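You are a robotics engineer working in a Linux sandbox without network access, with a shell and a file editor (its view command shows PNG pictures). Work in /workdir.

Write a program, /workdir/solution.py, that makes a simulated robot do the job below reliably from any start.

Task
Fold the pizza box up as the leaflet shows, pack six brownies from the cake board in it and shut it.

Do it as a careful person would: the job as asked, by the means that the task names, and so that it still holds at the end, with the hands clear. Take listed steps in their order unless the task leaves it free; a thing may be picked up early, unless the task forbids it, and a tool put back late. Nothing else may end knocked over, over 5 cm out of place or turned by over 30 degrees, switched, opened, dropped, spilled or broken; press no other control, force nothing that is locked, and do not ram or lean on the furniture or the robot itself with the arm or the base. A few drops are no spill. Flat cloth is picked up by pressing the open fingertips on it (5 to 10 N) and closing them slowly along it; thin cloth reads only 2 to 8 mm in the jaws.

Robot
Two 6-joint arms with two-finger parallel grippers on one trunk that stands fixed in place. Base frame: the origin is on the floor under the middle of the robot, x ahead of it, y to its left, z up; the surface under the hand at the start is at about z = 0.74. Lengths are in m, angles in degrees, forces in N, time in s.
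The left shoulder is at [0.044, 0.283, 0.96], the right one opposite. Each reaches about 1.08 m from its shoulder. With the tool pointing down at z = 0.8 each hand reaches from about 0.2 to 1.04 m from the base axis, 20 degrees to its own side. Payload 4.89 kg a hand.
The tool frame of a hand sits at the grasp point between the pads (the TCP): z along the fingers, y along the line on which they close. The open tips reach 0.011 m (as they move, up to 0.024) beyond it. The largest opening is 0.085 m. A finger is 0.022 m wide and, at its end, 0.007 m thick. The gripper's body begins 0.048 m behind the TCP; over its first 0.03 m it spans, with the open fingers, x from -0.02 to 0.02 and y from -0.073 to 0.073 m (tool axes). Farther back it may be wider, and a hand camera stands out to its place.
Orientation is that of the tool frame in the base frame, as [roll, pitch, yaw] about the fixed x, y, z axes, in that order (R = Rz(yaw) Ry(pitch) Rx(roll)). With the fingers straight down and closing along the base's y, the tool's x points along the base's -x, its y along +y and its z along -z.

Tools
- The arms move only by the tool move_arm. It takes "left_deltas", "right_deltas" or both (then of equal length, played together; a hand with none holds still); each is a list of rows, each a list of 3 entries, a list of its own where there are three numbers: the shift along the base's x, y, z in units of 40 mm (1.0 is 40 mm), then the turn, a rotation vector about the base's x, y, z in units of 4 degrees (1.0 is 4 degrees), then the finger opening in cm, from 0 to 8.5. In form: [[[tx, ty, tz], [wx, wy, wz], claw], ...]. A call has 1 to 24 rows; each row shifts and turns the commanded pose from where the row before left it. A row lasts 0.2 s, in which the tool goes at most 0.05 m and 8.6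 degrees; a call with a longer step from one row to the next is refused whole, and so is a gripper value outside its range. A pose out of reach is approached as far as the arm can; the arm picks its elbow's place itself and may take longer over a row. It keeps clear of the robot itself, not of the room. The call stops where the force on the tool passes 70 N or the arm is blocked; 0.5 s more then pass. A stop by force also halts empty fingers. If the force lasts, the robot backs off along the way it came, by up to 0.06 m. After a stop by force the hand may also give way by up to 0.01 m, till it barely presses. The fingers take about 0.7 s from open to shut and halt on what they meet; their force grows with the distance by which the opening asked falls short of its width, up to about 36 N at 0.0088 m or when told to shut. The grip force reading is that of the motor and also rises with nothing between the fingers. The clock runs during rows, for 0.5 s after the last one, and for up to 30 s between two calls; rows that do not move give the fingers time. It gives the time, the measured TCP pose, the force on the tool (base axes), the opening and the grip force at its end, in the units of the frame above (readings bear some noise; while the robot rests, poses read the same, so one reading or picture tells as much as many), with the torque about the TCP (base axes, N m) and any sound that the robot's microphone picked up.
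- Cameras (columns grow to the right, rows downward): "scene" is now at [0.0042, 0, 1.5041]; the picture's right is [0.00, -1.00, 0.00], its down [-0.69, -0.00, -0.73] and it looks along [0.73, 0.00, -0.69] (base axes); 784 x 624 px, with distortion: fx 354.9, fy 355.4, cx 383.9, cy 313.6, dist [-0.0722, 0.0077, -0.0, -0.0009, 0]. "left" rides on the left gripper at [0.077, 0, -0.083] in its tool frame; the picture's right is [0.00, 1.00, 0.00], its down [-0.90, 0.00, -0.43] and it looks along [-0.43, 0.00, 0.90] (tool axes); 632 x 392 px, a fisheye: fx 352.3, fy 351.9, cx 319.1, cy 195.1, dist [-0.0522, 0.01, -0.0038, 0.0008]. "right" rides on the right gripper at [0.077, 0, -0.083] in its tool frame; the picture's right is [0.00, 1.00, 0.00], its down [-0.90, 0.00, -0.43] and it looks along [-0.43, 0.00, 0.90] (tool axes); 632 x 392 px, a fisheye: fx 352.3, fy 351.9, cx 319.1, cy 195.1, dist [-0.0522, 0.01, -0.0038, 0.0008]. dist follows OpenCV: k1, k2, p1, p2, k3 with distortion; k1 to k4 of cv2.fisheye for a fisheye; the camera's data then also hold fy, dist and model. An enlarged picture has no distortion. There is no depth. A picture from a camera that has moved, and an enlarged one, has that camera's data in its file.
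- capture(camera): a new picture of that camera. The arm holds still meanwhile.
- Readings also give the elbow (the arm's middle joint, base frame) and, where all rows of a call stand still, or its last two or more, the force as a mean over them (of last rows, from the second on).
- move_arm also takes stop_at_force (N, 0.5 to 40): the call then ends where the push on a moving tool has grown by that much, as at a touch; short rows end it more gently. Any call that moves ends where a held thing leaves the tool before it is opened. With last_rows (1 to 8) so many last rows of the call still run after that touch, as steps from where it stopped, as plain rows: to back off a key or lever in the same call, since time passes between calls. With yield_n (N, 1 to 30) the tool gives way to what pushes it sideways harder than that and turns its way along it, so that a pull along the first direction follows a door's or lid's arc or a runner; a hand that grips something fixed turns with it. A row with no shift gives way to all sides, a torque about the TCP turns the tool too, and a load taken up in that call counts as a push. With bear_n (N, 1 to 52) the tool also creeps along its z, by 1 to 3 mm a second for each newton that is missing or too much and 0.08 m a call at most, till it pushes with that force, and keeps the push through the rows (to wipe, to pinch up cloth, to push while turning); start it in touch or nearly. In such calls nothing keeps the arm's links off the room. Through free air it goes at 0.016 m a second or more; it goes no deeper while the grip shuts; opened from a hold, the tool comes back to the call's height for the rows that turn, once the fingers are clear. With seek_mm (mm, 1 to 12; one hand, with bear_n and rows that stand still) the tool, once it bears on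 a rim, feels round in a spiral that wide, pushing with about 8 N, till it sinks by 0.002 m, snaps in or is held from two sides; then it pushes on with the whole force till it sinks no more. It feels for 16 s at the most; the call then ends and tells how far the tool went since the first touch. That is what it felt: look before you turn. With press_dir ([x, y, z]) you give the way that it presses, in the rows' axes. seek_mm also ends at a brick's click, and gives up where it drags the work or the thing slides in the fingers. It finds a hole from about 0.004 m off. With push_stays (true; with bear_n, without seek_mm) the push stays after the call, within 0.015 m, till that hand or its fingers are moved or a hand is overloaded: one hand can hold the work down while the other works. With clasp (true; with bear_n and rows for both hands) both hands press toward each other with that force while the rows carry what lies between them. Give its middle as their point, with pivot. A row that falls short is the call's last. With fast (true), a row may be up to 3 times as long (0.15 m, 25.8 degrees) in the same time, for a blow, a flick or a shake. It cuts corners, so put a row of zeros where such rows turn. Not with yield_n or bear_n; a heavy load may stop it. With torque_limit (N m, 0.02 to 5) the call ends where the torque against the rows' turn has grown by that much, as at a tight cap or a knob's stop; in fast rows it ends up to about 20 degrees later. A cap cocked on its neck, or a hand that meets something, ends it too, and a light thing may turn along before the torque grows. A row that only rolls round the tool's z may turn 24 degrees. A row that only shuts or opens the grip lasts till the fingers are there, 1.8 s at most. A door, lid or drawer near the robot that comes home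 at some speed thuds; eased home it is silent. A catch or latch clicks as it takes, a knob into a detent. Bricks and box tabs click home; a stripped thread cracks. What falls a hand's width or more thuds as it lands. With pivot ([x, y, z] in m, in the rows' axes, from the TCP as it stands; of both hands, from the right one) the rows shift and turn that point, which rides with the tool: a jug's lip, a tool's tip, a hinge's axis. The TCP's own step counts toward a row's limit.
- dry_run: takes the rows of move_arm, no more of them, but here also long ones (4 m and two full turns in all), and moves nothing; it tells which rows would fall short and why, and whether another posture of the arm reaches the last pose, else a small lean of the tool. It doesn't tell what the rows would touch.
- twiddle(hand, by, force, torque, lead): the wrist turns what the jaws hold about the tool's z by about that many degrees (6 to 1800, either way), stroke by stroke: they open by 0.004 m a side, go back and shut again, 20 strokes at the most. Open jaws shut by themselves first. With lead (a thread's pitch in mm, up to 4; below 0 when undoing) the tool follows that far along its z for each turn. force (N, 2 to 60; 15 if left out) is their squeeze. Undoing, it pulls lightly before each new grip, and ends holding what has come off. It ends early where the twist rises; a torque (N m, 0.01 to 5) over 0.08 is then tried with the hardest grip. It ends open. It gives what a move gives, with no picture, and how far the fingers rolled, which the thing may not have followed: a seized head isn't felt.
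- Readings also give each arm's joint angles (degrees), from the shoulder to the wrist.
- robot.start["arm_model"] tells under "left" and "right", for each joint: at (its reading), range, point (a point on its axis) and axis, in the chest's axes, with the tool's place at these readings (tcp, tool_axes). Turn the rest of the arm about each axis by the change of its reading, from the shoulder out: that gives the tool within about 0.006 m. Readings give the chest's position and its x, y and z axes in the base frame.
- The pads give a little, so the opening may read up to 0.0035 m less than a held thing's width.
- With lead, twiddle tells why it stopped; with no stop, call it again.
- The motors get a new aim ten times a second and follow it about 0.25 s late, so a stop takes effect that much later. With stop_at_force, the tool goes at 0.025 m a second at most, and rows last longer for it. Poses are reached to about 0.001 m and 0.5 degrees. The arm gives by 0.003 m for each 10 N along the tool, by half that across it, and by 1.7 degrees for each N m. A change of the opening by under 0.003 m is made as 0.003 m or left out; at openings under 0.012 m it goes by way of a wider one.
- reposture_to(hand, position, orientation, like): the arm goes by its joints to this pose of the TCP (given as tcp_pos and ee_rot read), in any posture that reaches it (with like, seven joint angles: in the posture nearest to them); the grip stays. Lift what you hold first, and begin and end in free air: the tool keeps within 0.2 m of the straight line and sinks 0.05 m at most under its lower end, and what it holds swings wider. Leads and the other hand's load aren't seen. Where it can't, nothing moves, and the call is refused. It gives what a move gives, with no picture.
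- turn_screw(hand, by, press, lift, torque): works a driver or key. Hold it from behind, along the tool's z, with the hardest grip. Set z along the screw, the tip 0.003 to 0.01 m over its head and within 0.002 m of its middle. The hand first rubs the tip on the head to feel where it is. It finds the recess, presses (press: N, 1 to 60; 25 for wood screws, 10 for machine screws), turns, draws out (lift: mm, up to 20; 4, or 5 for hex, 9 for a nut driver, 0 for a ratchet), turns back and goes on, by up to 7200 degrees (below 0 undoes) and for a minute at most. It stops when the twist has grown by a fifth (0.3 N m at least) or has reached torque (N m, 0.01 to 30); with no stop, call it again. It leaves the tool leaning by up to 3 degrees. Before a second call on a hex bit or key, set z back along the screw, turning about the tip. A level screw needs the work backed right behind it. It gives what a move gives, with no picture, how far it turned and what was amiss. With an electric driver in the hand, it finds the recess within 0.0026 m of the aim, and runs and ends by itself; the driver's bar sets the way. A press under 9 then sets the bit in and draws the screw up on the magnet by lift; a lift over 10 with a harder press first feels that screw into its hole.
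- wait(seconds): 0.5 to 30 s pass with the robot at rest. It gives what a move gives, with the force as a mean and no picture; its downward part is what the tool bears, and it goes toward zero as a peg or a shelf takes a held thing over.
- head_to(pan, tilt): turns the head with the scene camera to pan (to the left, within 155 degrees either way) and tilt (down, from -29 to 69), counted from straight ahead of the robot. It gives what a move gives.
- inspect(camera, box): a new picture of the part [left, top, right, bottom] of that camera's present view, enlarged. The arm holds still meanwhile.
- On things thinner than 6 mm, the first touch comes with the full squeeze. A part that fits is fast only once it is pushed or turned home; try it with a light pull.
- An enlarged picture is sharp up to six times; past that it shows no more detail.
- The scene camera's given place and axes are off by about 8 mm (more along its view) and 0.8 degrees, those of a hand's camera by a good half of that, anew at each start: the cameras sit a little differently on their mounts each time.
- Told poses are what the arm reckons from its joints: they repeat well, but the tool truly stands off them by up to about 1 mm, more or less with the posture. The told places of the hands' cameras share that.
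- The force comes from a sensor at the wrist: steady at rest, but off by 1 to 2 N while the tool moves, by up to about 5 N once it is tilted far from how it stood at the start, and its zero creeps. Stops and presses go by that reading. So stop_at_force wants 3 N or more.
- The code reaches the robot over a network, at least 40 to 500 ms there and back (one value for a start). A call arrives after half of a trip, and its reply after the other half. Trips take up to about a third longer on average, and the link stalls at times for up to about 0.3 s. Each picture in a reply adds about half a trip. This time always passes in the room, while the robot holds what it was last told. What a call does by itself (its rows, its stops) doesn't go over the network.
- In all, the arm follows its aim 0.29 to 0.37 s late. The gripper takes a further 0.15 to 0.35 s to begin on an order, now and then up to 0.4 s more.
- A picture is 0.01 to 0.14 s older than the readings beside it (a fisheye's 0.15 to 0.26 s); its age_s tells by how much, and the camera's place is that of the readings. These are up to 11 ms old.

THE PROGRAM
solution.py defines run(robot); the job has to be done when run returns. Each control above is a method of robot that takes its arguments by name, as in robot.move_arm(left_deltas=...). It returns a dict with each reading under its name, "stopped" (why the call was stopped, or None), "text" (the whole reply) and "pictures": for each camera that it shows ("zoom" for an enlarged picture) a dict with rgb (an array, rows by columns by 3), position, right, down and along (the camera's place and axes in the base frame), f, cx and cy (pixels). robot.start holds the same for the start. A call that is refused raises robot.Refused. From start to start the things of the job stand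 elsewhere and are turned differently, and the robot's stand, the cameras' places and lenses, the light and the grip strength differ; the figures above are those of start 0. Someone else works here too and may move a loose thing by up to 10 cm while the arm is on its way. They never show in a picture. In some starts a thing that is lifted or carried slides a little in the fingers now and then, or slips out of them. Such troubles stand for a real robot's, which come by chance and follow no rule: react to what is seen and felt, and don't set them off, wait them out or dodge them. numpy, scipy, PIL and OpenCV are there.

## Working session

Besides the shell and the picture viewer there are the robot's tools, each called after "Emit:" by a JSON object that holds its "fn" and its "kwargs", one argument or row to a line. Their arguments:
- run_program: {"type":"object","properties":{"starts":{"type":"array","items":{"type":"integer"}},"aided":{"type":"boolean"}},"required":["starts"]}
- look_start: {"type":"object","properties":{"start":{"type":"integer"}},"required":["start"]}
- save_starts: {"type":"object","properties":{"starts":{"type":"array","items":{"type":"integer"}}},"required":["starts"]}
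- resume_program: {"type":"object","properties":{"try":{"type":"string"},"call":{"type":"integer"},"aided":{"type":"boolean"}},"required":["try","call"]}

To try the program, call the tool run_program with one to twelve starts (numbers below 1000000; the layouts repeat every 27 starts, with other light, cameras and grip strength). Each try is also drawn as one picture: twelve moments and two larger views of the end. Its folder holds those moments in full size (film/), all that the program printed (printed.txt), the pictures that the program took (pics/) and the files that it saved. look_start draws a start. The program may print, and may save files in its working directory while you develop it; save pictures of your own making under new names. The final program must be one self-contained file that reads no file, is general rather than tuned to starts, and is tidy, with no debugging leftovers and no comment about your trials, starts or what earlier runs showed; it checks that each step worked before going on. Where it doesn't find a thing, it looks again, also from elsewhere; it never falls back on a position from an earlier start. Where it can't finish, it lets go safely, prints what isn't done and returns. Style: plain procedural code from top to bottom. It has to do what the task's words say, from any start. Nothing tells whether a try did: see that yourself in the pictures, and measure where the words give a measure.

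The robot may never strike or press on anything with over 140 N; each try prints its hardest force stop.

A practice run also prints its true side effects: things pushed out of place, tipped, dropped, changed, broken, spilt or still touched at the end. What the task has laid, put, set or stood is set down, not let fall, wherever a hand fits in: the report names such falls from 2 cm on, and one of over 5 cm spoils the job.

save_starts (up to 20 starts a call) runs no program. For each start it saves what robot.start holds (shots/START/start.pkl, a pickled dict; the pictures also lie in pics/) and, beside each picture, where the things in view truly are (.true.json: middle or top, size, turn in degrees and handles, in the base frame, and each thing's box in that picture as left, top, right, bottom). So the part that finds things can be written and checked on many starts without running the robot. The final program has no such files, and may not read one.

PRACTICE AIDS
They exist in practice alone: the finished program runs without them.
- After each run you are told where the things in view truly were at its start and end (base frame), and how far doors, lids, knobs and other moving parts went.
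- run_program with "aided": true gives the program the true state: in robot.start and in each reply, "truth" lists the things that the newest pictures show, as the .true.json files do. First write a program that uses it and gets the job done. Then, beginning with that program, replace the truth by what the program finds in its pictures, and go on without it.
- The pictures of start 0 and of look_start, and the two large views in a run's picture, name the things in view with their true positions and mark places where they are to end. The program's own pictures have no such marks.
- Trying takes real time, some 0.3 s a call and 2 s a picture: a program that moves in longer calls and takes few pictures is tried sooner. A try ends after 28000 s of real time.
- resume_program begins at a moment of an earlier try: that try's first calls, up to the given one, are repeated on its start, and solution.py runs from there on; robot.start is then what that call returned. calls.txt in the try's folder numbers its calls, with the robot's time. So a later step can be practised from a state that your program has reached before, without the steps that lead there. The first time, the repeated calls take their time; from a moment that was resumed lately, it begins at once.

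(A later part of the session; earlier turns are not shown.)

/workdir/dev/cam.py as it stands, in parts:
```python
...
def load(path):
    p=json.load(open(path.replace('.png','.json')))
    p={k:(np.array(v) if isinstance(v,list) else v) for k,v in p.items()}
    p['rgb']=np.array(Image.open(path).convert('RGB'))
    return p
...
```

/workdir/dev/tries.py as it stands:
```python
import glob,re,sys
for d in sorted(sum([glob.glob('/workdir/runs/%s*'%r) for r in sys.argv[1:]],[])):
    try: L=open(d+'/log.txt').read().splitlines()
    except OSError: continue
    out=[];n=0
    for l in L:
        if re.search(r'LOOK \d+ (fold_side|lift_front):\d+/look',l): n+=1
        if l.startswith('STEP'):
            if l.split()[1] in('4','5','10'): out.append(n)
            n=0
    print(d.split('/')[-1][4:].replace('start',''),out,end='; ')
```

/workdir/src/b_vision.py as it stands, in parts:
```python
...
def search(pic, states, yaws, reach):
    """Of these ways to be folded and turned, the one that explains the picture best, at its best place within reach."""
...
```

```bash
cd /workdir && sed -E 's/ +/ /g; s/\[ /[/g; s/ \]/]/g' runs/076_start133/log.txt | awk '/^STEP 4/,/^STEP 5/' | cut -c1-170 | head -150; cat dev/hooks.py | head -120
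```

```text
STEP 4 fold_side (-1,) call 189 t326 (0.713 0.186 1.4) box(-2.7 0.5 -0.4) lbe=-37 lfe=-37 ls=84
 m 190 fold_side:847/hover l[169.9 34.6 101.9] F[-0. -0.2 -1.] w0.0 r[-10.2 -50.5 99.7] F[-1. -0.1 1.9] w0.0 lfe=-37 ls=84 box(-2.7 0.5 -0.4)
 LOOK 191 fold_side:847/hover ok box(-0.2 1.1 -0.1) q206 | true lfe=-37 ls=84
 m 192 fold_side:847/hover l[169.1 34.8 101.6] F[0.2 -0.3 -0.6] w0.0 r[-10.4 -50.4 100.6] F[-0.9 -0.1 1.5] w0.0 lfe=-37 ls=84 box(-0.2 1.1 -0.1)
 m 193 fold_side:849/pin r[-10.3 -50.1 39.9] F[-1.1 0.1 1.6] w0.0 lfe=-37 ls=84 box(-0.2 1.1 -0.1)
 m 194 fold_side:849/pin r[-9.9 -50.2 27.2] F[-1.1 0.7 3.] w0.0 STOP 10 (right hand): the force on the tool changed by as mu lfe=-37 ls=84 box(-0.2 1.1 -0.1)
 m 195 fold_side:849/pin r[-10.3 -50.7 25.] F[-9.2 -6.7 45.4] w0.0 lfe=-37 ls=84 box(-0.2 1.1 -0.1)
 LOOK 196 fold_side:849/pin ok box(-0.4 1.3 -0.1) q188 | true lfe=-37 ls=84
 m 197 fold_side:851 l[164.2 35. 37.3] F[-0.4 -0.2 -0.7] w0.0 (r z25.0 F[-9. -6.2 45.]) lfe=-37 ls=84 box(-0.4 1.3 -0.1)
 m 198 fold_side:854/seat l[164.8 34.8 29.9] F[0.3 -0.8 -0.3] w0.0 (r z25.0 F[-9.3 -6.7 45.4]) lfe=-37 ls=84 box(-0.4 1.3 -0.1)
 m 199 fold_side:854/seat l[164.7 35.2 24.2] F[-0.3 -1.4 0.1] w0.0 (r z25.0 F[-8.9 -6.5 44.9]) lfe=-37 ls=84 box(-0.4 1.3 -0.1)
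 m 200 fold_side:854/seat l[164. 34.8 25.6] F[0.3 -0.5 -0.7] w0.0 (r z25.0 F[-8.7 -6.1 45.]) lfe=-37 ls=84 box(-0.4 1.3 -0.1)
 m 201 fold_side:854/seat l[159. 35. 25.5] F[0.4 -0. -0.4] w0.0 (r z25.0 F[-9.2 -6.6 45.4]) STOP 8 (left hand): the force on the tool changed by as much lfe=-37 ls=84 box
 m 202 fold_side:854/seat l[158.1 35.4 27.2] F[14.9 -0.9 -0.4] w0.0 (r z25.0 F[-9.2 -5.9 45.5]) lfe=-37 ls=84 rs=2 box(-0.4 1.3 -0.1)
 m 203 fold_side:856/arc l[136.5 34.8 46.5] F[0.1 -0.4 -0.7] w0.0 (r z25.0 F[-8.7 -4.3 44.8]) lfe=-37 ls=84 box(-0.4 1.3 -0.1)
 m 204 fold_side:858 l[171.9 35.5 46.5] F[-0.3 -0.7 -0.4] w0.0 (r z25.0 F[-8.9 -4.1 44.4]) lfe=-37 ls=84 box(-0.4 1.3 -0.1)
 LOOK 205 fold_side:860/look ok box(0.7 0.9 -0.1) q193 | true lfe=-37 ls=84
 m 206 fold_side:854/seat l[165.3 35. 28.4] F[0.1 -0.5 -0.1] w0.0 (r z25.0 F[-9. -4.4 45.1]) lfe=-37 ls=84 box(0.7 1.9 -0.1)
 m 207 fold_side:854/seat l[165.5 34.8 24.4] F[-0. -0.2 -0.3] w0.0 (r z25.0 F[-8.8 -4. 44.8]) STOP 6 (left hand): the force on the tool changed by as much lfe=-37 ls=84 b
 m 208 fold_side:854/seat l[164.8 35.7 24.6] F[0.1 -0.4 -0.7] w0.0 (r z25.0 F[-8.6 -3.7 44.8]) lfe=-37 ls=84 box(0.7 1.9 -0.1)
 m 209 fold_side:854/seat l[159.9 35.9 24.2] F[0.6 -0.1 0.6] w0.0 (r z25.0 F[-8.6 -4. 44.7]) STOP 7 (left hand): the force on the tool changed by as much lfe=-37 ls=84 bo
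 m 210 fold_side:854/seat l[159. 36.6 25.3] F[16.9 -0.1 -0.8] w0.0 (r z25.3 F[-9.7 -4. 45.5]) lfe=-37 ls=84 box(-0.3 1.9 0.9)
 m 211 fold_side:856/arc l[153.5 36.7 47.7] F[12.3 0.3 1.1] w0.0 (r z25.3 F[-9.6 -3.7 44.9]) lfe=-37 ls=84 rs=26 box(-0.3 1.9 0.9)
 m 212 fold_side:858 l[167.4 33.8 45.3] F[-0.2 -0.4 -0.6] w0.0 OFF5 (r z25.3 F[-9.3 -3.2 44.9]) lfe=-37 ls=84 rs=7 box(-0.3 1.9 0.9)
 LOOK 213 fold_side:860/look ok box(-0.9 1.5 0.4) q182 | true lfe=-37 ls=84 rs=7
 m 214 fold_side:863/seat l[165.3 35.1 27.8] F[-0. -0.2 -0.6] w0.0 (r z25.3 F[-9.4 -3.6 44.9]) lfe=-37 ls=84 rs=7 box(-0.9 1.5 0.4)
 m 215 fold_side:863/seat l[165.1 35. 24.3] F[-0.2 -0.3 -0.2] w0.0 (r z25.3 F[-8.9 -3.1 44.8]) STOP 6 (left hand): the force on the tool changed by as much lfe=-37 ls=84 
 m 216 fold_side:863/seat l[165.3 35. 24.2] F[-1.4 0.2 1.2] w0.0 (r z25.3 F[-8.5 -3.1 44.7]) lfe=-37 ls=84 rs=7 box(-0.9 1.5 0.4)
 m 217 fold_side:863/seat l[158.8 35. 24.5] F[-0. -0.2 0.4] w0.0 (r z25.3 F[-8.8 -3.1 44.8]) STOP 9 (left hand): the force on the tool changed by as much lfe=-37 ls=84 rs
 m 218 fold_side:863/seat l[158.1 35.2 24.9] F[9.7 -2. 0.2] w0.0 (r z25.3 F[-9. -3.1 45.]) lfe=-37 ls=84 rs=8 box(-0.9 1.5 0.4)
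 m 219 fold_side:864/arc l[132.3 35.6 63.7] F[4.3 -1.7 1.6] w0.0 (r z25.3 F[-8.8 -3.1 44.6]) lfe=-37 ls=84 rs=62 box(-0.9 1.5 0.4)
 m 220 fold_side:871 l[105.8 36. 66.2] F[3. -0.2 -1.9] w0.0 (r z25.3 F[-8.4 -2.8 44.4]) lfe=-37 ls=84 rs=92 box(-0.9 1.5 0.4)
 m 221 fold_side:872 l[71.2 35.5 49.] F[10. 0.6 9.3] w0.0 OFF5 (r z25.3 F[-8.2 -2.8 44.7]) lfe=-37 ls=84 rbe=-23 rfe=-23 rs=147 box(-0.9 1.5 0.4)
 m 222 fold_side:874 l[67. 35.8 41.3] F[8.5 -1.5 8.9] w0.0 OFF5 (r z25.3 F[-8.4 -2.4 44.6]) lfe=-37 ls=84 rbe=-65 rfe=-65 rs=159 box(-0.9 1.5 0.4)
 m 223 fold_side:875 l[125.1 35.7 60.] F[-0. -0.8 -0.4] w0.0 OFF4 (r z25.3 F[-8.6 -2.1 44.8]) lfe=-37 ls=84 rbe=-34 rfe=-34 rs=83 box(-0.9 1.5 0.4)
 m 224 fold_side:876/rise l[126.5 35.8 138.7] F[-0.2 -0.5 -0.5] w0.0 r[-10.1 -50.7 116.2] F[-1.7 -0.1 0.6] w0.0 OFF24 lfe=-37 ls=84 rbe=-34 rfe=-34 rs=83 box(-0.9 1.5 0.4
 m 225 fold_side:876/rise r[-9.8 -50.6 140.4] F[-1.1 0.2 0.6] w0.0 lfe=-37 ls=84 rbe=-34 rfe=-34 rs=83 box(-0.9 1.5 0.4)
STEP 5 fold_side (1,) call 225 t393 (0.710 0.186 1.6) box(-0.9 1.5 0.4) lfe=-37 ls=84 rbe=-34 rfe=-34 rs=83


# ================================================================ DEV HOOKS
import sys as _sys, pickle as _pickle, time as _time, traceback as _tb
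np.set_printoptions(precision=1,suppress=True,linewidth=200)
_D=SimpleNamespace(calls=0,truth={},now={},snaps=[],looks=[],pics=0)
def _log(*a):
    with open('log.txt','a') as f: print(*a,file=f)
def _ab(n): return ''.join(w[0] for w in n.split())
class _Robot:
    def __init__(s,r): s._r=r; s.start=r.start; s.Refused=r.Refused
    def __getattr__(s,n):
        def call(**k):
            _D.calls+=1; r=getattr(s._r,n)(**k)
            if 'truth' in r:
                _D.now={t['name'].replace('pizza box ',''):t for t in r['truth']}; _D.list=r['truth']; _D.truth.update(_D.now)
            for l in r.get('text','').splitlines():
                if 'heard' in l: _log('   ',l)
            return r
        return call
def _angles(all=False):
    return ' '.join('%s=%.0f'%(_ab(n),t['now']) for n,t in sorted((_D.truth if all else _D.now).items()) if abs(t.get('now',0))>1.5 and (all or abs(t['now']-89.5)>2.5))
def _boxerr():
    b=_D.now.get('pizza box')
    if not b: return 'box?'
    d=to_box(b['centre'])*1000; return 'box(%.1f %.1f %.1f%s)'%(d[0],d[1],(b['yaw']-S.state['yaw']+90)%180-90,' tilt%d'%b['tilt'] if b['tilt'] else '')
def _where():
    f=_sys._getframe(2); names=[]
    while f and f.f_code.co_name not in ('carry_out','run','_carry'):
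        if not f.f_code.co_name.startswith('_'): names.append((f.f_code.co_name,f.f_lineno))
        f=f.f_back
    return '%s:%d'%names[-1]+('/'+names[-2][0] if len(names)>1 else '') if names else '-'
_move0=move
def _move(paths,*a,**k):
    want={h:next((w[0] for w in p[::-1] if w[0] is not None),None) for h,p in paths.items()}
    try: return _move0(paths,*a,**k)
    finally:
        out=[]
        for h in paths:
            e=0 if want[h] is None or 'bear_n' in k or S.reading['stopped'] else np.linalg.norm(reached(h)-want[h])*1000
            out.append('%s%s F%s w%.1f%s'%(h[0],reached(h)*1000,force(h),grip(h)*1000,' OFF%.0f'%e if e>3.5 else ''))
        for h in HANDS:
            if h not in paths and reached(h)[2]<0.06: out.append('(%s z%.1f F%s)'%(h[0],reached(h)[2]*1000,force(h)))
        _log('  m',_D.calls,_where(),*out,('STOP '+S.reading['stopped'][15:70]) if S.reading['stopped'] else '',_angles(),_boxerr())
move=_move
_fit0=fit
def _fit(pics,state,spread,*a):
    r=_fit0(pics,state,spread,*a); _D.fits.append(r)
    _D.looks.append((_D.calls,dict(state),dict(spread),a,r,dict(_D.now)))
    return r
fit=_fit
_D.fits=[]
_fb0=fit_box
def _fb(pic,starts,*a):
    _D.fits=[]; ok=_fb0(pic,starts,*a)
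    _log('  LOOK',_D.calls,_where(),'ok' if ok else 'NOMATCH',_boxerr(),*['q%d '%q+' '.join('%s=%.0f'%(n,st[n]) for n in ('front','back','lid') if n in S.loose) for st,q in _D.fits],'| true',_angles())
    return ok
fit_box=_fb
_hb0=holds_brownie
def holds_brownie():
    f=[S.robot.wait(seconds=0.5)['right_finger_force'] for _ in range(4)]; _log('  HOLD',_where(),f,grip('right')); return np.mean(f)>0.4
_cg0=check_grasp
def check_grasp():
    _cg0(); _log('  SAG',_D.calls,_where(),'%.1f'%(S.sag*1000),[round((S.reading['right_tcp_pos'][2]-t['centre'][2])*1000) for t in getattr(_D,'list',[]) if t['name']=='brownie' and np.linalg.norm(np.array(t['centre'])-S.reading['right_tcp_pos'])<0.035])
_bn0=brownies_near
def _bn(m,h):
    r=_bn0(m,h); _log('  BR',_D.calls,_where(),h,[(np.round(to_box(q)*1000).astype(int).tolist(),round(y)) for q,y in r]); return r
brownies_near=_bn
_rec0=recover
def _rec():
    try: _rec0()
    except Exception as e:
        _log('FAIL recover',_D.calls,repr(e),'|',_angles(),_boxerr()); raise
recover=_rec
_carry0=carry_out
def _carry(step,arguments):
    n=[i for i,s in enumerate(STEPS) if s[1] is step and s[2]==arguments][0]
    _D.snaps.append((n,_D.calls,{k:v for k,v in vars(S).items() if k not in ('robot','reading','scene','troubles')}))
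    _D.snaps[-1]=_pickle.loads(_pickle.dumps(_D.snaps[-1]))
    _pickle.dump((_D.snaps,_D.looks),open('snap.pkl','wb'))
    def _step(attempt,*args):
        try: step(attempt,*args)
        except Exception as e:
            _log('FAIL',n,step.__name__,args,attempt,'call',_D.calls,e,'|',_angles(),_boxerr())
            if not isinstance(e,Failed): _log(_tb.format_exc())
            raise
    r=_carry0(_step,arguments)
    _log('STEP',n,step.__name__,arguments,'call',_D.calls,'t%.0f'%S.reading['clock'],'(%.3f %.3f %.1f)'%(S.state['x'],S.state['y'],S.state['yaw']),_boxerr(),_angles())
    return r
carry_out=_carry
_run0=run
def run(robot):
    global begin
    if _RESUME:
        n,_D.calls,saved=_pickle.loads(_RESUME); _begin0=begin
        def begin(r):
            S.troubles=(Failed,r.Refused,ValueError,cv2.error); S.robot=r; vars(S).update(saved); S.state={**dict.fromkeys(mount('right',0),0.0),**S.state}; S.scene=snapshot('scene'); S.reading=r.wait(seconds=0.5)
        STEPS[:n]=[('-',(lambda *a:None),())]*n
        global carry_out
        carry_out=lambda step,a:None if step.__name__=='<lambda>' else _carry(step,a)
    del STEPS[_UNTIL:]
    try: _run0(_Robot(robot))
    finally:
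        _pickle.dump((_D.snaps,_D.looks),open('snap.pkl','wb'))
        _log('END',_angles(True),[(np.round(to_box(t['centre'])*1000).astype(int).tolist(),t['tilt']) for t in getattr(_D,'list',[]) if t['name']=='brownie'])
```

```bash
cd /workdir; python3 dev/tries.py 071 072 076
```

```text
roll jam = friction self-lock of inner wall on ear tips when sides <=80 -> push sides in after the front wall is up. Pry pass A ~50% at 12-15N (better at >=17); lift_front needs >=10N measured.
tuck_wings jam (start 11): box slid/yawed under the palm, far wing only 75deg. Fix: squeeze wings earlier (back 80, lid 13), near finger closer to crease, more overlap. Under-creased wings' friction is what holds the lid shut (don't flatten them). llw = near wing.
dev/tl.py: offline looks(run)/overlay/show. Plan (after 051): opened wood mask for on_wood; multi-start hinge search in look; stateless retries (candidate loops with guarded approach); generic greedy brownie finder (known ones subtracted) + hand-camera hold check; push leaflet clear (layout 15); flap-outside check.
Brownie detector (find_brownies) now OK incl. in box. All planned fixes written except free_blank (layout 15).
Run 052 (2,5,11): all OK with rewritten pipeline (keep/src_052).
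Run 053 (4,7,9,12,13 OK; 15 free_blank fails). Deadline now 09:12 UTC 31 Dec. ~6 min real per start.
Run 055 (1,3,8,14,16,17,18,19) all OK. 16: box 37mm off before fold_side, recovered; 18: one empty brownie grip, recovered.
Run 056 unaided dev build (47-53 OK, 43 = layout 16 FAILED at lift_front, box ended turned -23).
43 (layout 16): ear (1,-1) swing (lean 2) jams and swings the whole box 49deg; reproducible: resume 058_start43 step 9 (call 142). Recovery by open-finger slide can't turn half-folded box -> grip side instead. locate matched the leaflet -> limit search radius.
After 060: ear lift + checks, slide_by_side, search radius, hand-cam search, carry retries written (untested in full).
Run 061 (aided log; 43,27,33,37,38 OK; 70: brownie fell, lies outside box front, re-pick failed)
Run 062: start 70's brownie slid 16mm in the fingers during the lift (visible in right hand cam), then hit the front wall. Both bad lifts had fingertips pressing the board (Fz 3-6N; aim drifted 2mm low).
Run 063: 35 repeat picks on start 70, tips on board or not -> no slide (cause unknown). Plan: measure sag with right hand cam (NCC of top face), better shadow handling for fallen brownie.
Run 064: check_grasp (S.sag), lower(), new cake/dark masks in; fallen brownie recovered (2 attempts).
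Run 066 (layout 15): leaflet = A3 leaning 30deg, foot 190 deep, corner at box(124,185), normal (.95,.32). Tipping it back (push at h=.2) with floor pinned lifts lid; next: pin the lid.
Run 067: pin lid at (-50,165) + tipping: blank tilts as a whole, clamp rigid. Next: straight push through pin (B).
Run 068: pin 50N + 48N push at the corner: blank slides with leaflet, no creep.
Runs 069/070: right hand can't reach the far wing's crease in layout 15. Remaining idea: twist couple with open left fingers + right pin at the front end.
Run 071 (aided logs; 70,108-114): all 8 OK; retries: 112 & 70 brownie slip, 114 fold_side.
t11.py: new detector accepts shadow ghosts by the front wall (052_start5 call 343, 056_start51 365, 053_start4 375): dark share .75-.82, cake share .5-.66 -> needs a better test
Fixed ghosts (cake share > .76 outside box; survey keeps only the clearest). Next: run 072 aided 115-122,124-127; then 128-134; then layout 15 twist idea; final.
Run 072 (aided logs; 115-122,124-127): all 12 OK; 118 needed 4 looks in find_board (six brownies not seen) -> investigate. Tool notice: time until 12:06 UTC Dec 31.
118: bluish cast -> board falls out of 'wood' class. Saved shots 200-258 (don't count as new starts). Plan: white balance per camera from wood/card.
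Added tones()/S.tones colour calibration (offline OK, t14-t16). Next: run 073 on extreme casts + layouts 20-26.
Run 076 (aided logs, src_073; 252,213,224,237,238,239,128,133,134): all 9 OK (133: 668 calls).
108 [2, 1, 1]; 109 [3, 2, 1]; 110 [1, 2, 2]; 111 [3, 1, 1]; 112 [1, 1, 1]; 113 [1, 1, 1]; 114 [2, 5, 1]; 70 [2, 4, 1]; 115 [4, 4, 2]; 116 [1, 1, 1]; 117 [1, 1, 2]; 118 [2, 2, 1]; 119 [1, 1, 2]; 120 [1, 1, 1]; 121 [1, 1, 1]; 122 [2, 2, 1]; 124 [2, 4, 1]; 125 [1, 1, 1]; 126 [2, 1, 1]; 127 [2, 1, 1]; 128 [1, 1, 1]; 133 [10, 2, 1]; 134 [2, 1, 1]; 213 [2, 1, 1]; 224 [1, 1, 1]; 237 [1, 1, 1]; 238 [4, 1, 1]; 239 [1, 1, 1]; 252 [1, 1, 1]; 
```

```bash
cd /workdir && sed -E 's/ +/ /g; s/\[ /[/g; s/ \]/]/g; s/\(r z[^)]*\)//; s/STOP [0-9]+ \(left hand\): the force on the tool changed by as much/STOP/; s/fold_side://; s/ w0.0//' runs/076_start133/log.txt | awk '/^STEP 3/,/^STEP 4/' | grep -v 'LOOK\|hover\|park\|rise' | cut -c1-130 | head -150
```

```text
STEP 3 place_blank () call 39 t59 (0.704 0.186 3.5) box(-1.3 1.2 0.5) 
 m 43 849/pin r[10.2 -49.2 39.8] F[-0.3 1.1 1.] box(-1.4 1.3 0.5)
 m 44 849/pin r[10.1 -49.3 24.7] F[-0.2 0.3 2.4] STOP 11 (right hand): the force on the tool changed by as mu box(-1.4 1.3 0.5)
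 m 45 849/pin r[10.1 -49.7 23.1] F[-12. -2.8 44.2] box(-0.4 1.2 0.5)
 m 47 851 l[-165.5 36.8 34.9] F[-0.1 -0.2 -0.4]  box(-0.5 0.9 0.5)
 m 48 854/seat l[-165. 36.3 27.9] F[-0.4 -0.1 -0.2]  box(-0.5 0.9 0.5)
 m 49 854/seat l[-165.4 36.2 22.7] F[0.2 -0.2 -0.2]  box(-0.5 0.9 0.5)
 m 50 854/seat l[-165.1 36.2 23.4] F[0.1 -0.2 -0.3]  box(-0.5 0.9 0.5)
 m 51 854/seat l[-163.8 36.2 23.2] F[-0.8 0. -0.1]  STOP box(-0.5 0.9 0.5)
 m 52 854/seat l[-163.4 36.1 23.4] F[-15. -0.2 3.2]  box(-0.5 0.9 0.5)
 m 53 856/arc l[-134. 36.6 44.4] F[-0.8 0. -0.2]  box(-0.5 0.9 0.5)
 m 54 858 l[-172. 34.9 44.6] F[-0. -0.5 -0.6]  box(-0.5 0.9 0.5)
 m 56 854/seat l[-165.3 34.3 28.1] F[-0.2 -0.6 -0.4]  box(-0.2 0.6 0.6)
 m 57 854/seat l[-165.3 34.2 23.3] F[-0.3 0.2 -0.2]  box(-0.2 0.6 0.6)
 m 58 854/seat l[-165.1 34.2 24.] F[-0.6 -0.3 0.]  box(-0.2 0.6 0.6)
 m 59 854/seat l[-163.6 34.2 23.5] F[-2. -0.1 0.3]  STOP box(-0.2 1.6 0.6)
 m 60 854/seat l[-163.1 34.3 23.7] F[-17.5 -0.6 2.2]  box(-0.2 1.6 0.6)
 m 61 856/arc l[-129.5 34.3 45.4] F[-0.6 -0.4 -0.6]  box(-0.2 1.6 0.6)
 m 62 858 l[-171.5 35.4 45.2] F[0.1 -0.3 -1.]  box(-0.2 1.6 0.6)
 m 64 854/seat l[-165.3 35.7 28.2] F[-0.7 -0.4 -0.3]  box(-0.5 1.5 0.6)
 m 65 854/seat l[-164.3 35.6 23.2] F[0.3 -0.7 -0.7]  box(-0.5 1.5 0.6)
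 m 66 854/seat l[-165.3 35.7 23.5] F[0.4 -0.7 -0.2]  box(-0.5 1.5 0.6)
 m 67 854/seat l[-163.9 35.5 23.4] F[-1.4 0.3 0.]  STOP box(-0.5 1.5 0.6)
 m 68 854/seat l[-163.3 35.3 23.7] F[-20.3 2.2 2.5]  box(0.5 1.5 0.6)
 m 69 856/arc l[-127. 35.4 45.2] F[-0.1 -0.1 -0.2]  box(0.5 1.5 0.6)
 m 70 858 l[-171.8 35.2 44.6] F[0.1 -0.3 -0.6]  box(0.5 1.5 0.6)
 m 72 854/seat l[-164.7 34.6 28.2] F[0.3 -0.6 -0.5]  box(0.2 1.4 -0.4)
 m 73 854/seat l[-164.9 34.4 23.2] F[-0. -0.8 -0.7]  box(0.2 1.4 -0.4)
 m 74 854/seat l[-164.7 34.3 23.8] F[-0.5 -0.4 -0.2]  box(0.2 1.4 -0.4)
 m 75 854/seat l[-164.2 34.3 23.6] F[-2.2 0.2 0.1]  STOP box(0.2 1.4 -0.4)
 m 76 854/seat l[-163.7 34.3 23.7] F[-21.1 -0.9 5.4]  box(0.2 1.4 -0.4)
 m 77 856/arc l[-125.7 34.6 45.] F[-0.1 -0.1 -0.6]  box(0.2 1.4 -0.4)
 m 78 858 l[-172. 34.6 45.3] F[0.4 0.1 -0.3]  box(0.2 1.4 -0.4)
 m 80 863/seat l[-165.1 35. 27.8] F[-0.4 0. -0.2]  box(-0.0 1.3 -0.3)
 m 81 863/seat l[-164.9 34.8 23.1] F[0.4 -0.6 -1.]  box(-0.0 1.3 -0.3)
 m 82 863/seat l[-164.6 34.9 23.6] F[-0. -0.1 -0.8]  box(-0.0 1.3 -0.3)
 m 83 863/seat l[-164.3 34.9 23.8] F[-1.5 0.4 0.5]  STOP box(-0.0 1.3 -0.3)
 m 84 863/seat l[-164.1 34.9 23.8] F[-9.5 -0.5 2.8]  box(-0.0 1.3 -0.3)
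 m 85 864/arc l[-137.2 35.2 62.1] F[-0.4 0.2 -0.4]  box(-0.0 1.3 -0.3)
 m 86 871 l[-105.6 34.9 67.2] F[-0.6 0.4 -0.4]  box(-0.0 1.3 -0.3)
 m 87 872 l[-67.1 35.1 44.1] F[-0.3 -0.1 -0.7]  box(-0.0 1.3 -0.3)
 m 88 874 l[-64.2 35.3 36.9] F[-0.3 -0.1 -0.3]  box(-0.0 1.3 -0.3)
 m 89 875 l[-126.3 35.3 61.8] F[0.7 -0.5 -0.6]  box(-0.0 1.3 -0.3)
FAIL 4 fold_side (-1,) 0 call 91 a side does not come up | box(-1.1 0.4 -0.3)
 m 100 849/pin r[11. -49.6 40.3] F[-0.3 0.8 1.] box(-1.1 1.5 -0.4)
 m 101 849/pin r[11. -49.6 24.7] F[0.2 0.6 2.2] STOP 11 (right hand): the force on the tool changed by as mu box(-1.1 1.5 -0.4)
 m 102 849/pin r[11.3 -50.5 23.3] F[-11.9 -3.3 44.5] box(-1.1 1.5 -0.4)
 m 104 851 l[-164.9 34.7 35.6] F[-0.1 0. -0.3]  box(-1.4 1.3 -0.4)
 m 105 854/seat l[-164.5 34.5 28.2] F[0. 0. -0.5]  box(-0.4 1.2 -0.4)
 m 106 854/seat l[-165. 34.1 22.3] F[-0.3 -1. -0.1]  box(-0.4 1.2 -0.4)
 m 107 854/seat l[-164.9 34.8 23.5] F[-0.3 -0.4 -0.5]  box(-0.4 1.2 -0.4)
 m 108 854/seat l[-164.8 34.7 23.6] F[-1.3 -0.1 0.2]  STOP box(-0.4 1.2 -0.4)
 m 109 854/seat l[-164.2 34.8 23.9] F[-18.6 2.7 3.9]  box(-0.4 1.2 -0.4)
 m 110 856/arc l[-131.3 34.1 45.8] F[-0.2 -0.8 -0.8]  box(-0.4 1.2 -0.4)
 m 111 858 l[-172.7 35.3 45.5] F[0.4 -0. -0.8]  box(-0.4 1.2 -0.4)
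 m 113 854/seat l[-165.9 34.9 27.4] F[0.2 -0.4 -0.4]  box(-0.3 0.8 -0.3)
 m 114 854/seat l[-165.1 35.5 22.6] F[0.2 -0.1 -0.7]  box(-0.3 0.8 -0.3)
 m 115 854/seat l[-165.1 35.5 22.5] F[-0.3 -0.1 -0.5]  box(-0.3 0.8 -0.3)
 m 116 854/seat l[-164.8 35.3 23.4] F[-1.3 -0.4 0.2]  STOP box(-0.3 0.8 -0.3)
 m 117 854/seat l[-164.3 35.2 23.6] F[-18.7 3.1 4.6]  box(-0.3 0.8 -0.3)
 m 118 856/arc l[-132.2 35.2 44.8] F[-0.3 -0.3 -0.4]  box(-0.3 0.8 -0.3)
 m 119 858 l[-172. 34.4 45.] F[0.2 0.5 -1.1]  box(-0.3 0.8 -0.3)
 m 121 854/seat l[-165.3 34.5 27.9] F[-0.1 -0.3 -0.7]  box(-0.5 0.8 -0.2)
 m 122 854/seat l[-164.4 34.5 24.2] F[-0.9 -0. 1.]  STOP box(-0.5 0.8 -0.2)
 m 123 854/seat l[-165.5 35.4 23.8] F[-0. -0.3 -0.4]  box(-0.5 0.8 -0.2)
 m 124 854/seat l[-165.3 35.3 23.5] F[-1.6 0.1 0.2]  STOP box(-0.5 0.8 -0.2)
 m 125 854/seat l[-164.2 35.4 23.7] F[-21.2 2.8 5.]  box(-0.5 0.8 -0.2)
 m 126 856/arc l[-129.6 35.2 44.9] F[-0.3 0.4 -1.]  box(-0.5 0.8 -0.2)
 m 127 858 l[-171.8 35.3 45.4] F[0.4 -0.2 -0.4]  box(-0.5 0.8 -0.2)
 m 129 854/seat l[-165.1 35.5 28.2] F[0.3 -0.4 -0.6]  box(0.0 0.6 -0.2)
 m 130 854/seat l[-165.4 35.2 23.1] F[-0.4 0. -0.4]  box(0.1 1.6 -0.2)
 m 131 854/seat l[-165.4 35.1 23.6] F[-0.7 0.3 -1.4]  box(0.1 1.6 -0.2)
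 m 132 854/seat l[-165.4 35.1 23.6] F[-1.6 0.6 -0.1]  STOP box(0.1 1.6 -0.2)
 m 133 854/seat l[-164.8 35.1 23.8] F[-22. 2.6 4.6]  box(0.1 1.6 -0.2)
 m 134 856/arc l[-127.1 34.5 45.2] F[-0.1 0.1 -1.1]  box(0.1 1.6 -0.2)
 m 135 858 l[-172.5 35.7 45.] F[0.2 -0.5 -0.7]  box(0.1 1.6 -0.2)
 m 137 863/seat l[-166. 35.9 27.9] F[0.1 -0.4 -0.6]  box(-0.1 1.6 -0.2)
 m 138 863/seat l[-166.1 35.6 22.8] F[0. 0.4 -0.8]  box(-0.1 1.6 -0.2)
 m 139 863/seat l[-165.7 35.7 23.5] F[-0.4 0. -0.6]  box(-0.1 1.6 -0.2)
 m 140 863/seat l[-165.7 35.7 23.5] F[-1.4 0.2 0.4]  STOP box(-0.1 1.6 -0.2)
 m 141 863/seat l[-165.4 35.7 23.6] F[-9.9 0.1 2.4]  box(-0.1 1.6 -0.2)
 m 142 864/arc l[-138.2 35.4 61.9] F[-0.1 -0.4 -1.1]  box(-0.1 1.6 -0.2)
 m 143 871 l[-105.2 34.5 67.1] F[-0.1 -0.7 -0.8]  box(-0.1 1.6 -0.2)
 m 144 872 l[-66. 35.1 44.2] F[-0.2 0. -0.4] OFF4  box(-0.1 1.6 -0.2)
 m 145 874 l[-63.4 35.2 36.9] F[-0.2 0.2 -0.1] OFF4  box(-0.1 1.6 -0.2)
 m 146 875 l[-126.3 34.7 60.7] F[-0.1 -0.2 -0.7]  box(-0.1 1.6 -0.2)
FAIL 4 fold_side (-1,) 1 call 148 a side does not come up | box(-1.2 0.6 -0.2)
 m 157 849/pin r[10.6 -50.2 40.] F[-0.2 1. 0.8] box(-1.3 1.5 -0.2)
 m 158 849/pin r[10.5 -50.3 24.7] F[-0.8 1. 2.6] STOP 11 (right hand): the force on the tool changed by as mu box(-1.3 1.5 -0.2)
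 m 159 849/pin r[10.5 -50.5 23.3] F[-12.8 -2.6 44.3] box(-1.3 1.5 -0.2)
 m 161 851 l[-165.3 34.1 35.9] F[-0.3 -0.3 -0.4]  box(-1.5 1.3 -0.3)
 m 162 854/seat l[-164.8 33.8 29.1] F[0.2 -0.2 -0.4]  box(-0.5 1.2 -0.3)
 m 163 854/seat l[-165.5 34.5 24.3] F[-0.2 -0.3 -0.6]  box(-0.5 1.2 -0.3)
 m 164 854/seat l[-165.7 34.5 24.8] F[0.1 -0.6 -0.9]  box(-0.5 1.2 -0.3)
 m 165 854/seat l[-160.3 34.4 24.8] F[-1.2 -0.7 -0.5]  STOP box(-0.5 1.2 -0.3)
 m 166 854/seat l[-156.2 35.1 24.7] F[-14.4 2.5 1.9]  box(2.5 1.1 -0.3)
 m 167 856/arc l[-134.5 34.4 46.] F[0.5 -0.7 -0.3]  box(4.5 0.9 -1.3)
 m 168 858 l[-172. 35. 46.2] F[0.3 -0.6 -1.1]  box(4.5 0.9 -1.3)
 m 170 854/seat l[-165.5 34.4 28.7] F[-0.3 -0.5 -0.6]  box(-0.2 1.3 0.1)
 m 171 854/seat l[-165.1 34.8 24.1] F[-1.2 0. 0.7]  STOP box(-0.2 1.3 0.1)
 m 172 854/seat l[-165.1 34.8 24.1] F[-0.7 0. 0.4]  box(-0.2 1.3 0.1)
 m 173 854/seat l[-160.3 34.9 24.] F[-2.7 -0.1 1.1]  STOP box(-0.2 1.3 0.1)
 m 174 854/seat l[-159.4 35.1 24.2] F[-18.7 2.2 4.7]  box(-0.2 1.3 0.1)
 m 175 856/arc l[-153.9 35.7 44.1] F[-18.8 3.7 2.6]  ls=22 box(0.8 1.3 -0.9)
 m 176 858 l[-165.4 34.2 44.4] F[-0.1 -0.2 -0.4] OFF7  ls=5 box(0.8 1.3 -0.9)
 m 178 863/seat l[-165.3 34.5 28.9] F[0. 0. -0.7]  ls=5 box(-0.7 1.5 -0.4)
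 m 179 863/seat l[-164.8 35.1 24.1] F[-1.2 0. 0.7]  STOP ls=5 box(-0.7 1.5 -0.4)
 m 180 863/seat l[-165.2 35. 24.1] F[0.3 -0. 0.4]  ls=5 box(-0.7 1.5 -0.4)
 m 181 863/seat l[-164. 34.8 24.] F[0.3 -0.2 0.7]  STOP ls=5 box(-0.7 1.5 -0.4)
 m 182 863/seat l[-159.8 34.9 24.] F[-9.1 2.4 3.7]  ls=5 box(-0.7 1.5 -0.4)
 m 183 864/arc l[-134. 34.4 61.8] F[-3.5 -0.2 1.4]  ls=61 box(-0.7 1.5 -0.4)
 m 184 871 l[-106.4 34.3 65.7] F[-3.5 0.1 -2.1]  ls=94 box(-0.7 1.5 -0.4)
 m 185 872 l[-69.7 34.5 47.8] F[-13.6 -0.1 10.3] OFF4  lbe=-31 lfe=-31 ls=150 box(-0.7 1.5 -0.4)
 m 186 874 l[-66. 34.3 39.5] F[-10.9 -0.4 9.8]  lbe=-78 lfe=-76 ls=162 box(-0.7 1.5 -0.4)
 m 187 875 l[-125.6 34.6 60.8] F[0.1 -0.2 -0.6] OFF4  lbe=-37 lfe=-37 ls=84 box(-0.7 1.5 -0.4)
STEP 4 fold_side (-1,) call 189 t326 (0.713 0.186 1.4) box(-2.7 0.5 -0.4) lbe=-37 lfe=-37 ls=84
```

```bash
cd /workdir && cat > dev/seats.py <<'E'
import re,glob,sys,numpy as np
rows=[]
for run in sys.argv[1:]:
  for d in sorted(glob.glob(f'runs/{run}_*')):
    L=[re.sub(r' +',' ',l).replace('[ ','[').replace(' ]',']') for l in open(d+'/log.txt') if ' m ' in l and 'fold_side' in l]
    for i,l in enumerate(L):
        if '/arc' in l and '/seat' in L[i-1] and '/seat' in L[i-5]:
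            P=lambda s:[list(map(float,g.split())) for g in re.search(r'l\[([^\]]*)\] F\[([^\]]*)\]',s).groups()]
            (pd,_),(pm,_),(pb,fb),(pa,fa)=P(L[i-4]),P(L[i-2]),P(L[i-1]),P(l)
            if pa[2]>55: continue
            s=np.sign(pb[0]); box=list(map(float,re.search(r'box\(([^)]*)\)',L[i-2]).group(1).split()[:3])) if 'box(' in L[i-2] else [0,0,0]
            rows.append((d[9:],int(s),'STOP' in L[i-4],pd[2],pm[2],pb[2],abs(pm[0])-s*box[0],abs(fb[0]),fb[2],abs(fa[0])>3))
for s in (-1,1):
  for t in (False,True):
    r=[x for x in rows if x[1]==s and x[2]==t]
    if not r: continue
    print('side',s,'on_table',t,len(r),'ok',sum(x[-1] for x in r))
    for ok in (True,False):
        q=np.array([x[3:9] for x in r if x[-1]==ok])
        if len(q): print('   ok',ok,'mean down,met z,bear z,x,F,Fz',q.mean(0).round(1),'sd',q.std(0).round(1))
for x in rows:
    if not x[-1]: print(x[0],x[1],'T' if x[2] else '-',*['%.1f'%v for v in x[3:9]])
E
python3 dev/seats.py 071 072 076
```

```text
side -1 on_table False 41 ok 19
   ok True mean down,met z,bear z,x,F,Fz [ 23.   23.5  23.4 160.4  16.    3.6] sd [0.5 0.4 0.6 1.6 2.1 2.1]
   ok False mean down,met z,bear z,x,F,Fz [ 23.1  23.5  23.6 162.6  16.7   3.7] sd [0.5 0.6 0.4 2.2 2.6 1.9]
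side -1 on_table True 17 ok 10
   ok True mean down,met z,bear z,x,F,Fz [ 23.8  23.8  24.  161.5  16.5   5.3] sd [0.2 0.3 0.3 1.9 1.7 0.9]
   ok False mean down,met z,bear z,x,F,Fz [ 23.9  23.5  23.7 164.2  17.5   5.5] sd [0.4 0.2 0.2 2.2 2.2 0.8]
side 1 on_table False 25 ok 12
   ok True mean down,met z,bear z,x,F,Fz [ 23.7  24.3  26.5 159.5  16.8   0.5] sd [0.4 0.4 0.6 0.4 1.9 0.8]
   ok False mean down,met z,bear z,x,F,Fz [ 23.5  24.6  26.4 159.1  14.3   0.7] sd [0.5 0.5 0.8 0.5 5.8 0.8]
side 1 on_table True 18 ok 17
   ok True mean down,met z,bear z,x,F,Fz [ 24.   24.   25.3 159.7  15.6   0.4] sd [0.4 0.3 0.7 0.4 1.  0.6]
   ok False mean down,met z,bear z,x,F,Fz [ 24.4  24.3  26.  159.3  17.   -0.4] sd [0. 0. 0. 0. 0. 0.]
start108 -1 - 23.8 23.8 24.0 159.5 13.7 1.9
start109 -1 - 22.5 23.3 23.5 164.3 15.1 4.8
start109 -1 - 22.9 23.2 23.4 164.3 17.0 5.7
start109 1 - 24.1 25.6 27.6 158.9 15.8 0.7
start110 1 - 23.7 24.8 26.4 160.2 16.1 0.5
start111 -1 - 22.8 23.0 23.1 163.2 17.0 1.6
start111 -1 - 23.0 22.9 23.1 163.4 18.4 6.0
start114 -1 - 23.1 23.4 23.5 160.2 14.2 4.7
start114 1 - 23.1 24.4 26.2 159.0 13.9 0.6
start114 1 - 23.8 24.4 25.3 158.9 1.4 2.2
start114 1 - 23.1 24.4 26.6 159.4 19.1 0.5
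start114 1 - 23.0 24.4 27.4 158.9 20.8 0.9
start70 -1 - 24.0 25.1 23.9 158.9 13.1 0.3
start70 1 - 24.0 24.4 25.4 160.1 14.8 0.3
start115 -1 T 23.0 23.1 23.4 160.6 14.5 5.0
start115 -1 - 23.1 23.1 23.4 160.6 18.0 6.1
start115 -1 - 23.2 23.2 23.4 160.9 18.8 6.5
start115 1 - 23.5 25.0 25.2 158.6 1.7 2.4
start115 1 - 23.0 24.1 26.2 158.2 17.0 0.5
start115 1 - 22.8 23.6 26.0 158.8 18.9 0.2
start118 -1 T 24.1 23.7 23.9 161.4 16.1 6.7
start118 1 - 23.6 24.4 26.3 159.3 16.7 0.0
start122 -1 - 23.9 23.6 24.0 163.4 14.6 4.6
start122 1 - 24.0 24.8 27.0 159.1 15.4 1.2
start124 -1 - 22.8 23.0 22.6 159.0 13.9 -0.2
start124 1 T 24.4 24.3 26.0 159.3 17.0 -0.4
start126 -1 - 22.7 23.8 24.0 165.8 17.2 5.4
start127 -1 - 22.1 22.9 23.3 165.2 16.3 3.3
start133 -1 - 22.7 23.2 23.4 163.3 15.0 3.2
start133 -1 - 23.3 23.5 23.7 163.4 17.5 2.2
start133 -1 - 23.2 23.4 23.7 163.4 20.3 2.5
start133 -1 - 23.2 23.6 23.7 164.4 21.1 5.4
start133 -1 - 22.3 23.6 23.9 164.4 18.6 3.9
start133 -1 - 22.6 23.4 23.6 164.5 18.7 4.6
start133 -1 T 24.2 23.5 23.7 164.8 21.2 5.0
start133 -1 - 23.1 23.6 23.8 165.5 22.0 4.6
start133 -1 - 24.3 24.8 24.7 159.8 14.4 1.9
start133 1 - 24.2 25.5 27.2 159.4 14.9 -0.4
start134 -1 T 23.7 23.3 23.5 164.0 17.3 4.9
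start213 -1 - 23.6 24.4 24.1 159.9 13.0 1.9
start238 -1 T 24.2 23.7 23.9 166.0 15.5 4.6
start238 -1 T 24.1 23.3 23.5 166.0 17.7 5.6
start238 -1 T 24.1 23.7 24.1 166.7 20.0 6.6
```

```bash
cd /workdir && cat >> dev/seats.py <<'E'
import pickle
print()
for run in sys.argv[1:]:
  for d in sorted(glob.glob(f'runs/{run}_*')):
    sn=pickle.load(open(d+'/snap.pkl','rb'))[0]; st=[s for s in sn if s[0]==4][0][2]
    r=[x for x in rows if x[0]==d[9:] and x[1]==-1]
    print(d[14:],int(d[14:])%27,'x%.3f yaw%.0f edge%.3f'%(st['state']['x'],st['state']['yaw'],st['edge']),' '.join('%s%.1f/%.1f%s'%('T' if x[2] else '-',x[6],x[4],'+' if x[-1] else '') for x in r[:5]))
E
python3 dev/seats.py 071 072 076 | tail -30
```

```text
108 0 x0.704 yaw3 edge0.605 -159.5/23.8 -160.0/23.6+
109 1 x0.705 yaw4 edge0.557 -164.3/23.3 -164.3/23.2 -160.0/23.7+
110 2 x0.705 yaw4 edge0.607 -159.6/22.8+
111 3 x0.704 yaw4 edge0.559 -163.2/23.0 -163.4/22.9 -161.7/24.1+
112 4 x0.706 yaw4 edge0.607 -159.9/23.2+
113 5 x0.709 yaw5 edge0.557 T160.4/23.9+
114 6 x0.706 yaw1 edge0.557 -160.2/23.4 T163.9/23.2+
70 16 x0.715 yaw4 edge0.655 -158.9/25.1 -159.4/23.8+
115 7 x0.705 yaw4 edge0.555 T160.6/23.1 -160.6/23.1 -160.9/23.2 -161.0/23.7+
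116 8 x0.690 yaw1 edge0.559 -158.8/23.5+
117 9 x0.706 yaw4 edge0.557 T162.7/23.8+
118 10 x0.706 yaw3 edge0.557 T161.4/23.7 T160.3/23.7+
119 11 x0.719 yaw4 edge0.655 -158.7/23.0+
120 12 x0.695 yaw1 edge0.557 -158.5/24.0+
121 13 x0.706 yaw4 edge0.607 -159.9/23.6+
122 14 x0.706 yaw4 edge0.555 -163.4/23.6 -162.9/23.8+
124 16 x0.715 yaw4 edge0.653 -159.0/23.0 -159.1/23.8+
125 17 x0.695 yaw0 edge0.557 -159.8/23.0+
126 18 x0.706 yaw2 edge0.559 -165.8/23.8 T159.6/23.9+
127 19 x0.706 yaw4 edge0.559 -165.2/22.9 T159.3/23.8+
128 20 x0.708 yaw6 edge0.557 T160.2/24.0+
133 25 x0.704 yaw4 edge0.559 -163.3/23.2 -163.4/23.5 -163.4/23.4 -164.4/23.6 -164.4/23.6
134 26 x0.706 yaw4 edge0.559 T164.0/23.3 -164.5/23.7+
213 24 x0.739 yaw3 edge0.607 -159.9/24.4 -160.4/23.5+
224 8 x0.692 yaw1 edge0.559 -160.0/23.0+
237 21 x0.710 yaw5 edge0.557 T163.3/24.0+
238 22 x0.705 yaw2 edge0.557 T166.0/23.7 T166.0/23.3 T166.7/23.7 T164.9/24.2+
239 23 x0.707 yaw4 edge0.605 -160.0/23.4+
252 9 x0.706 yaw4 edge0.557 -163.5/24.1+
```

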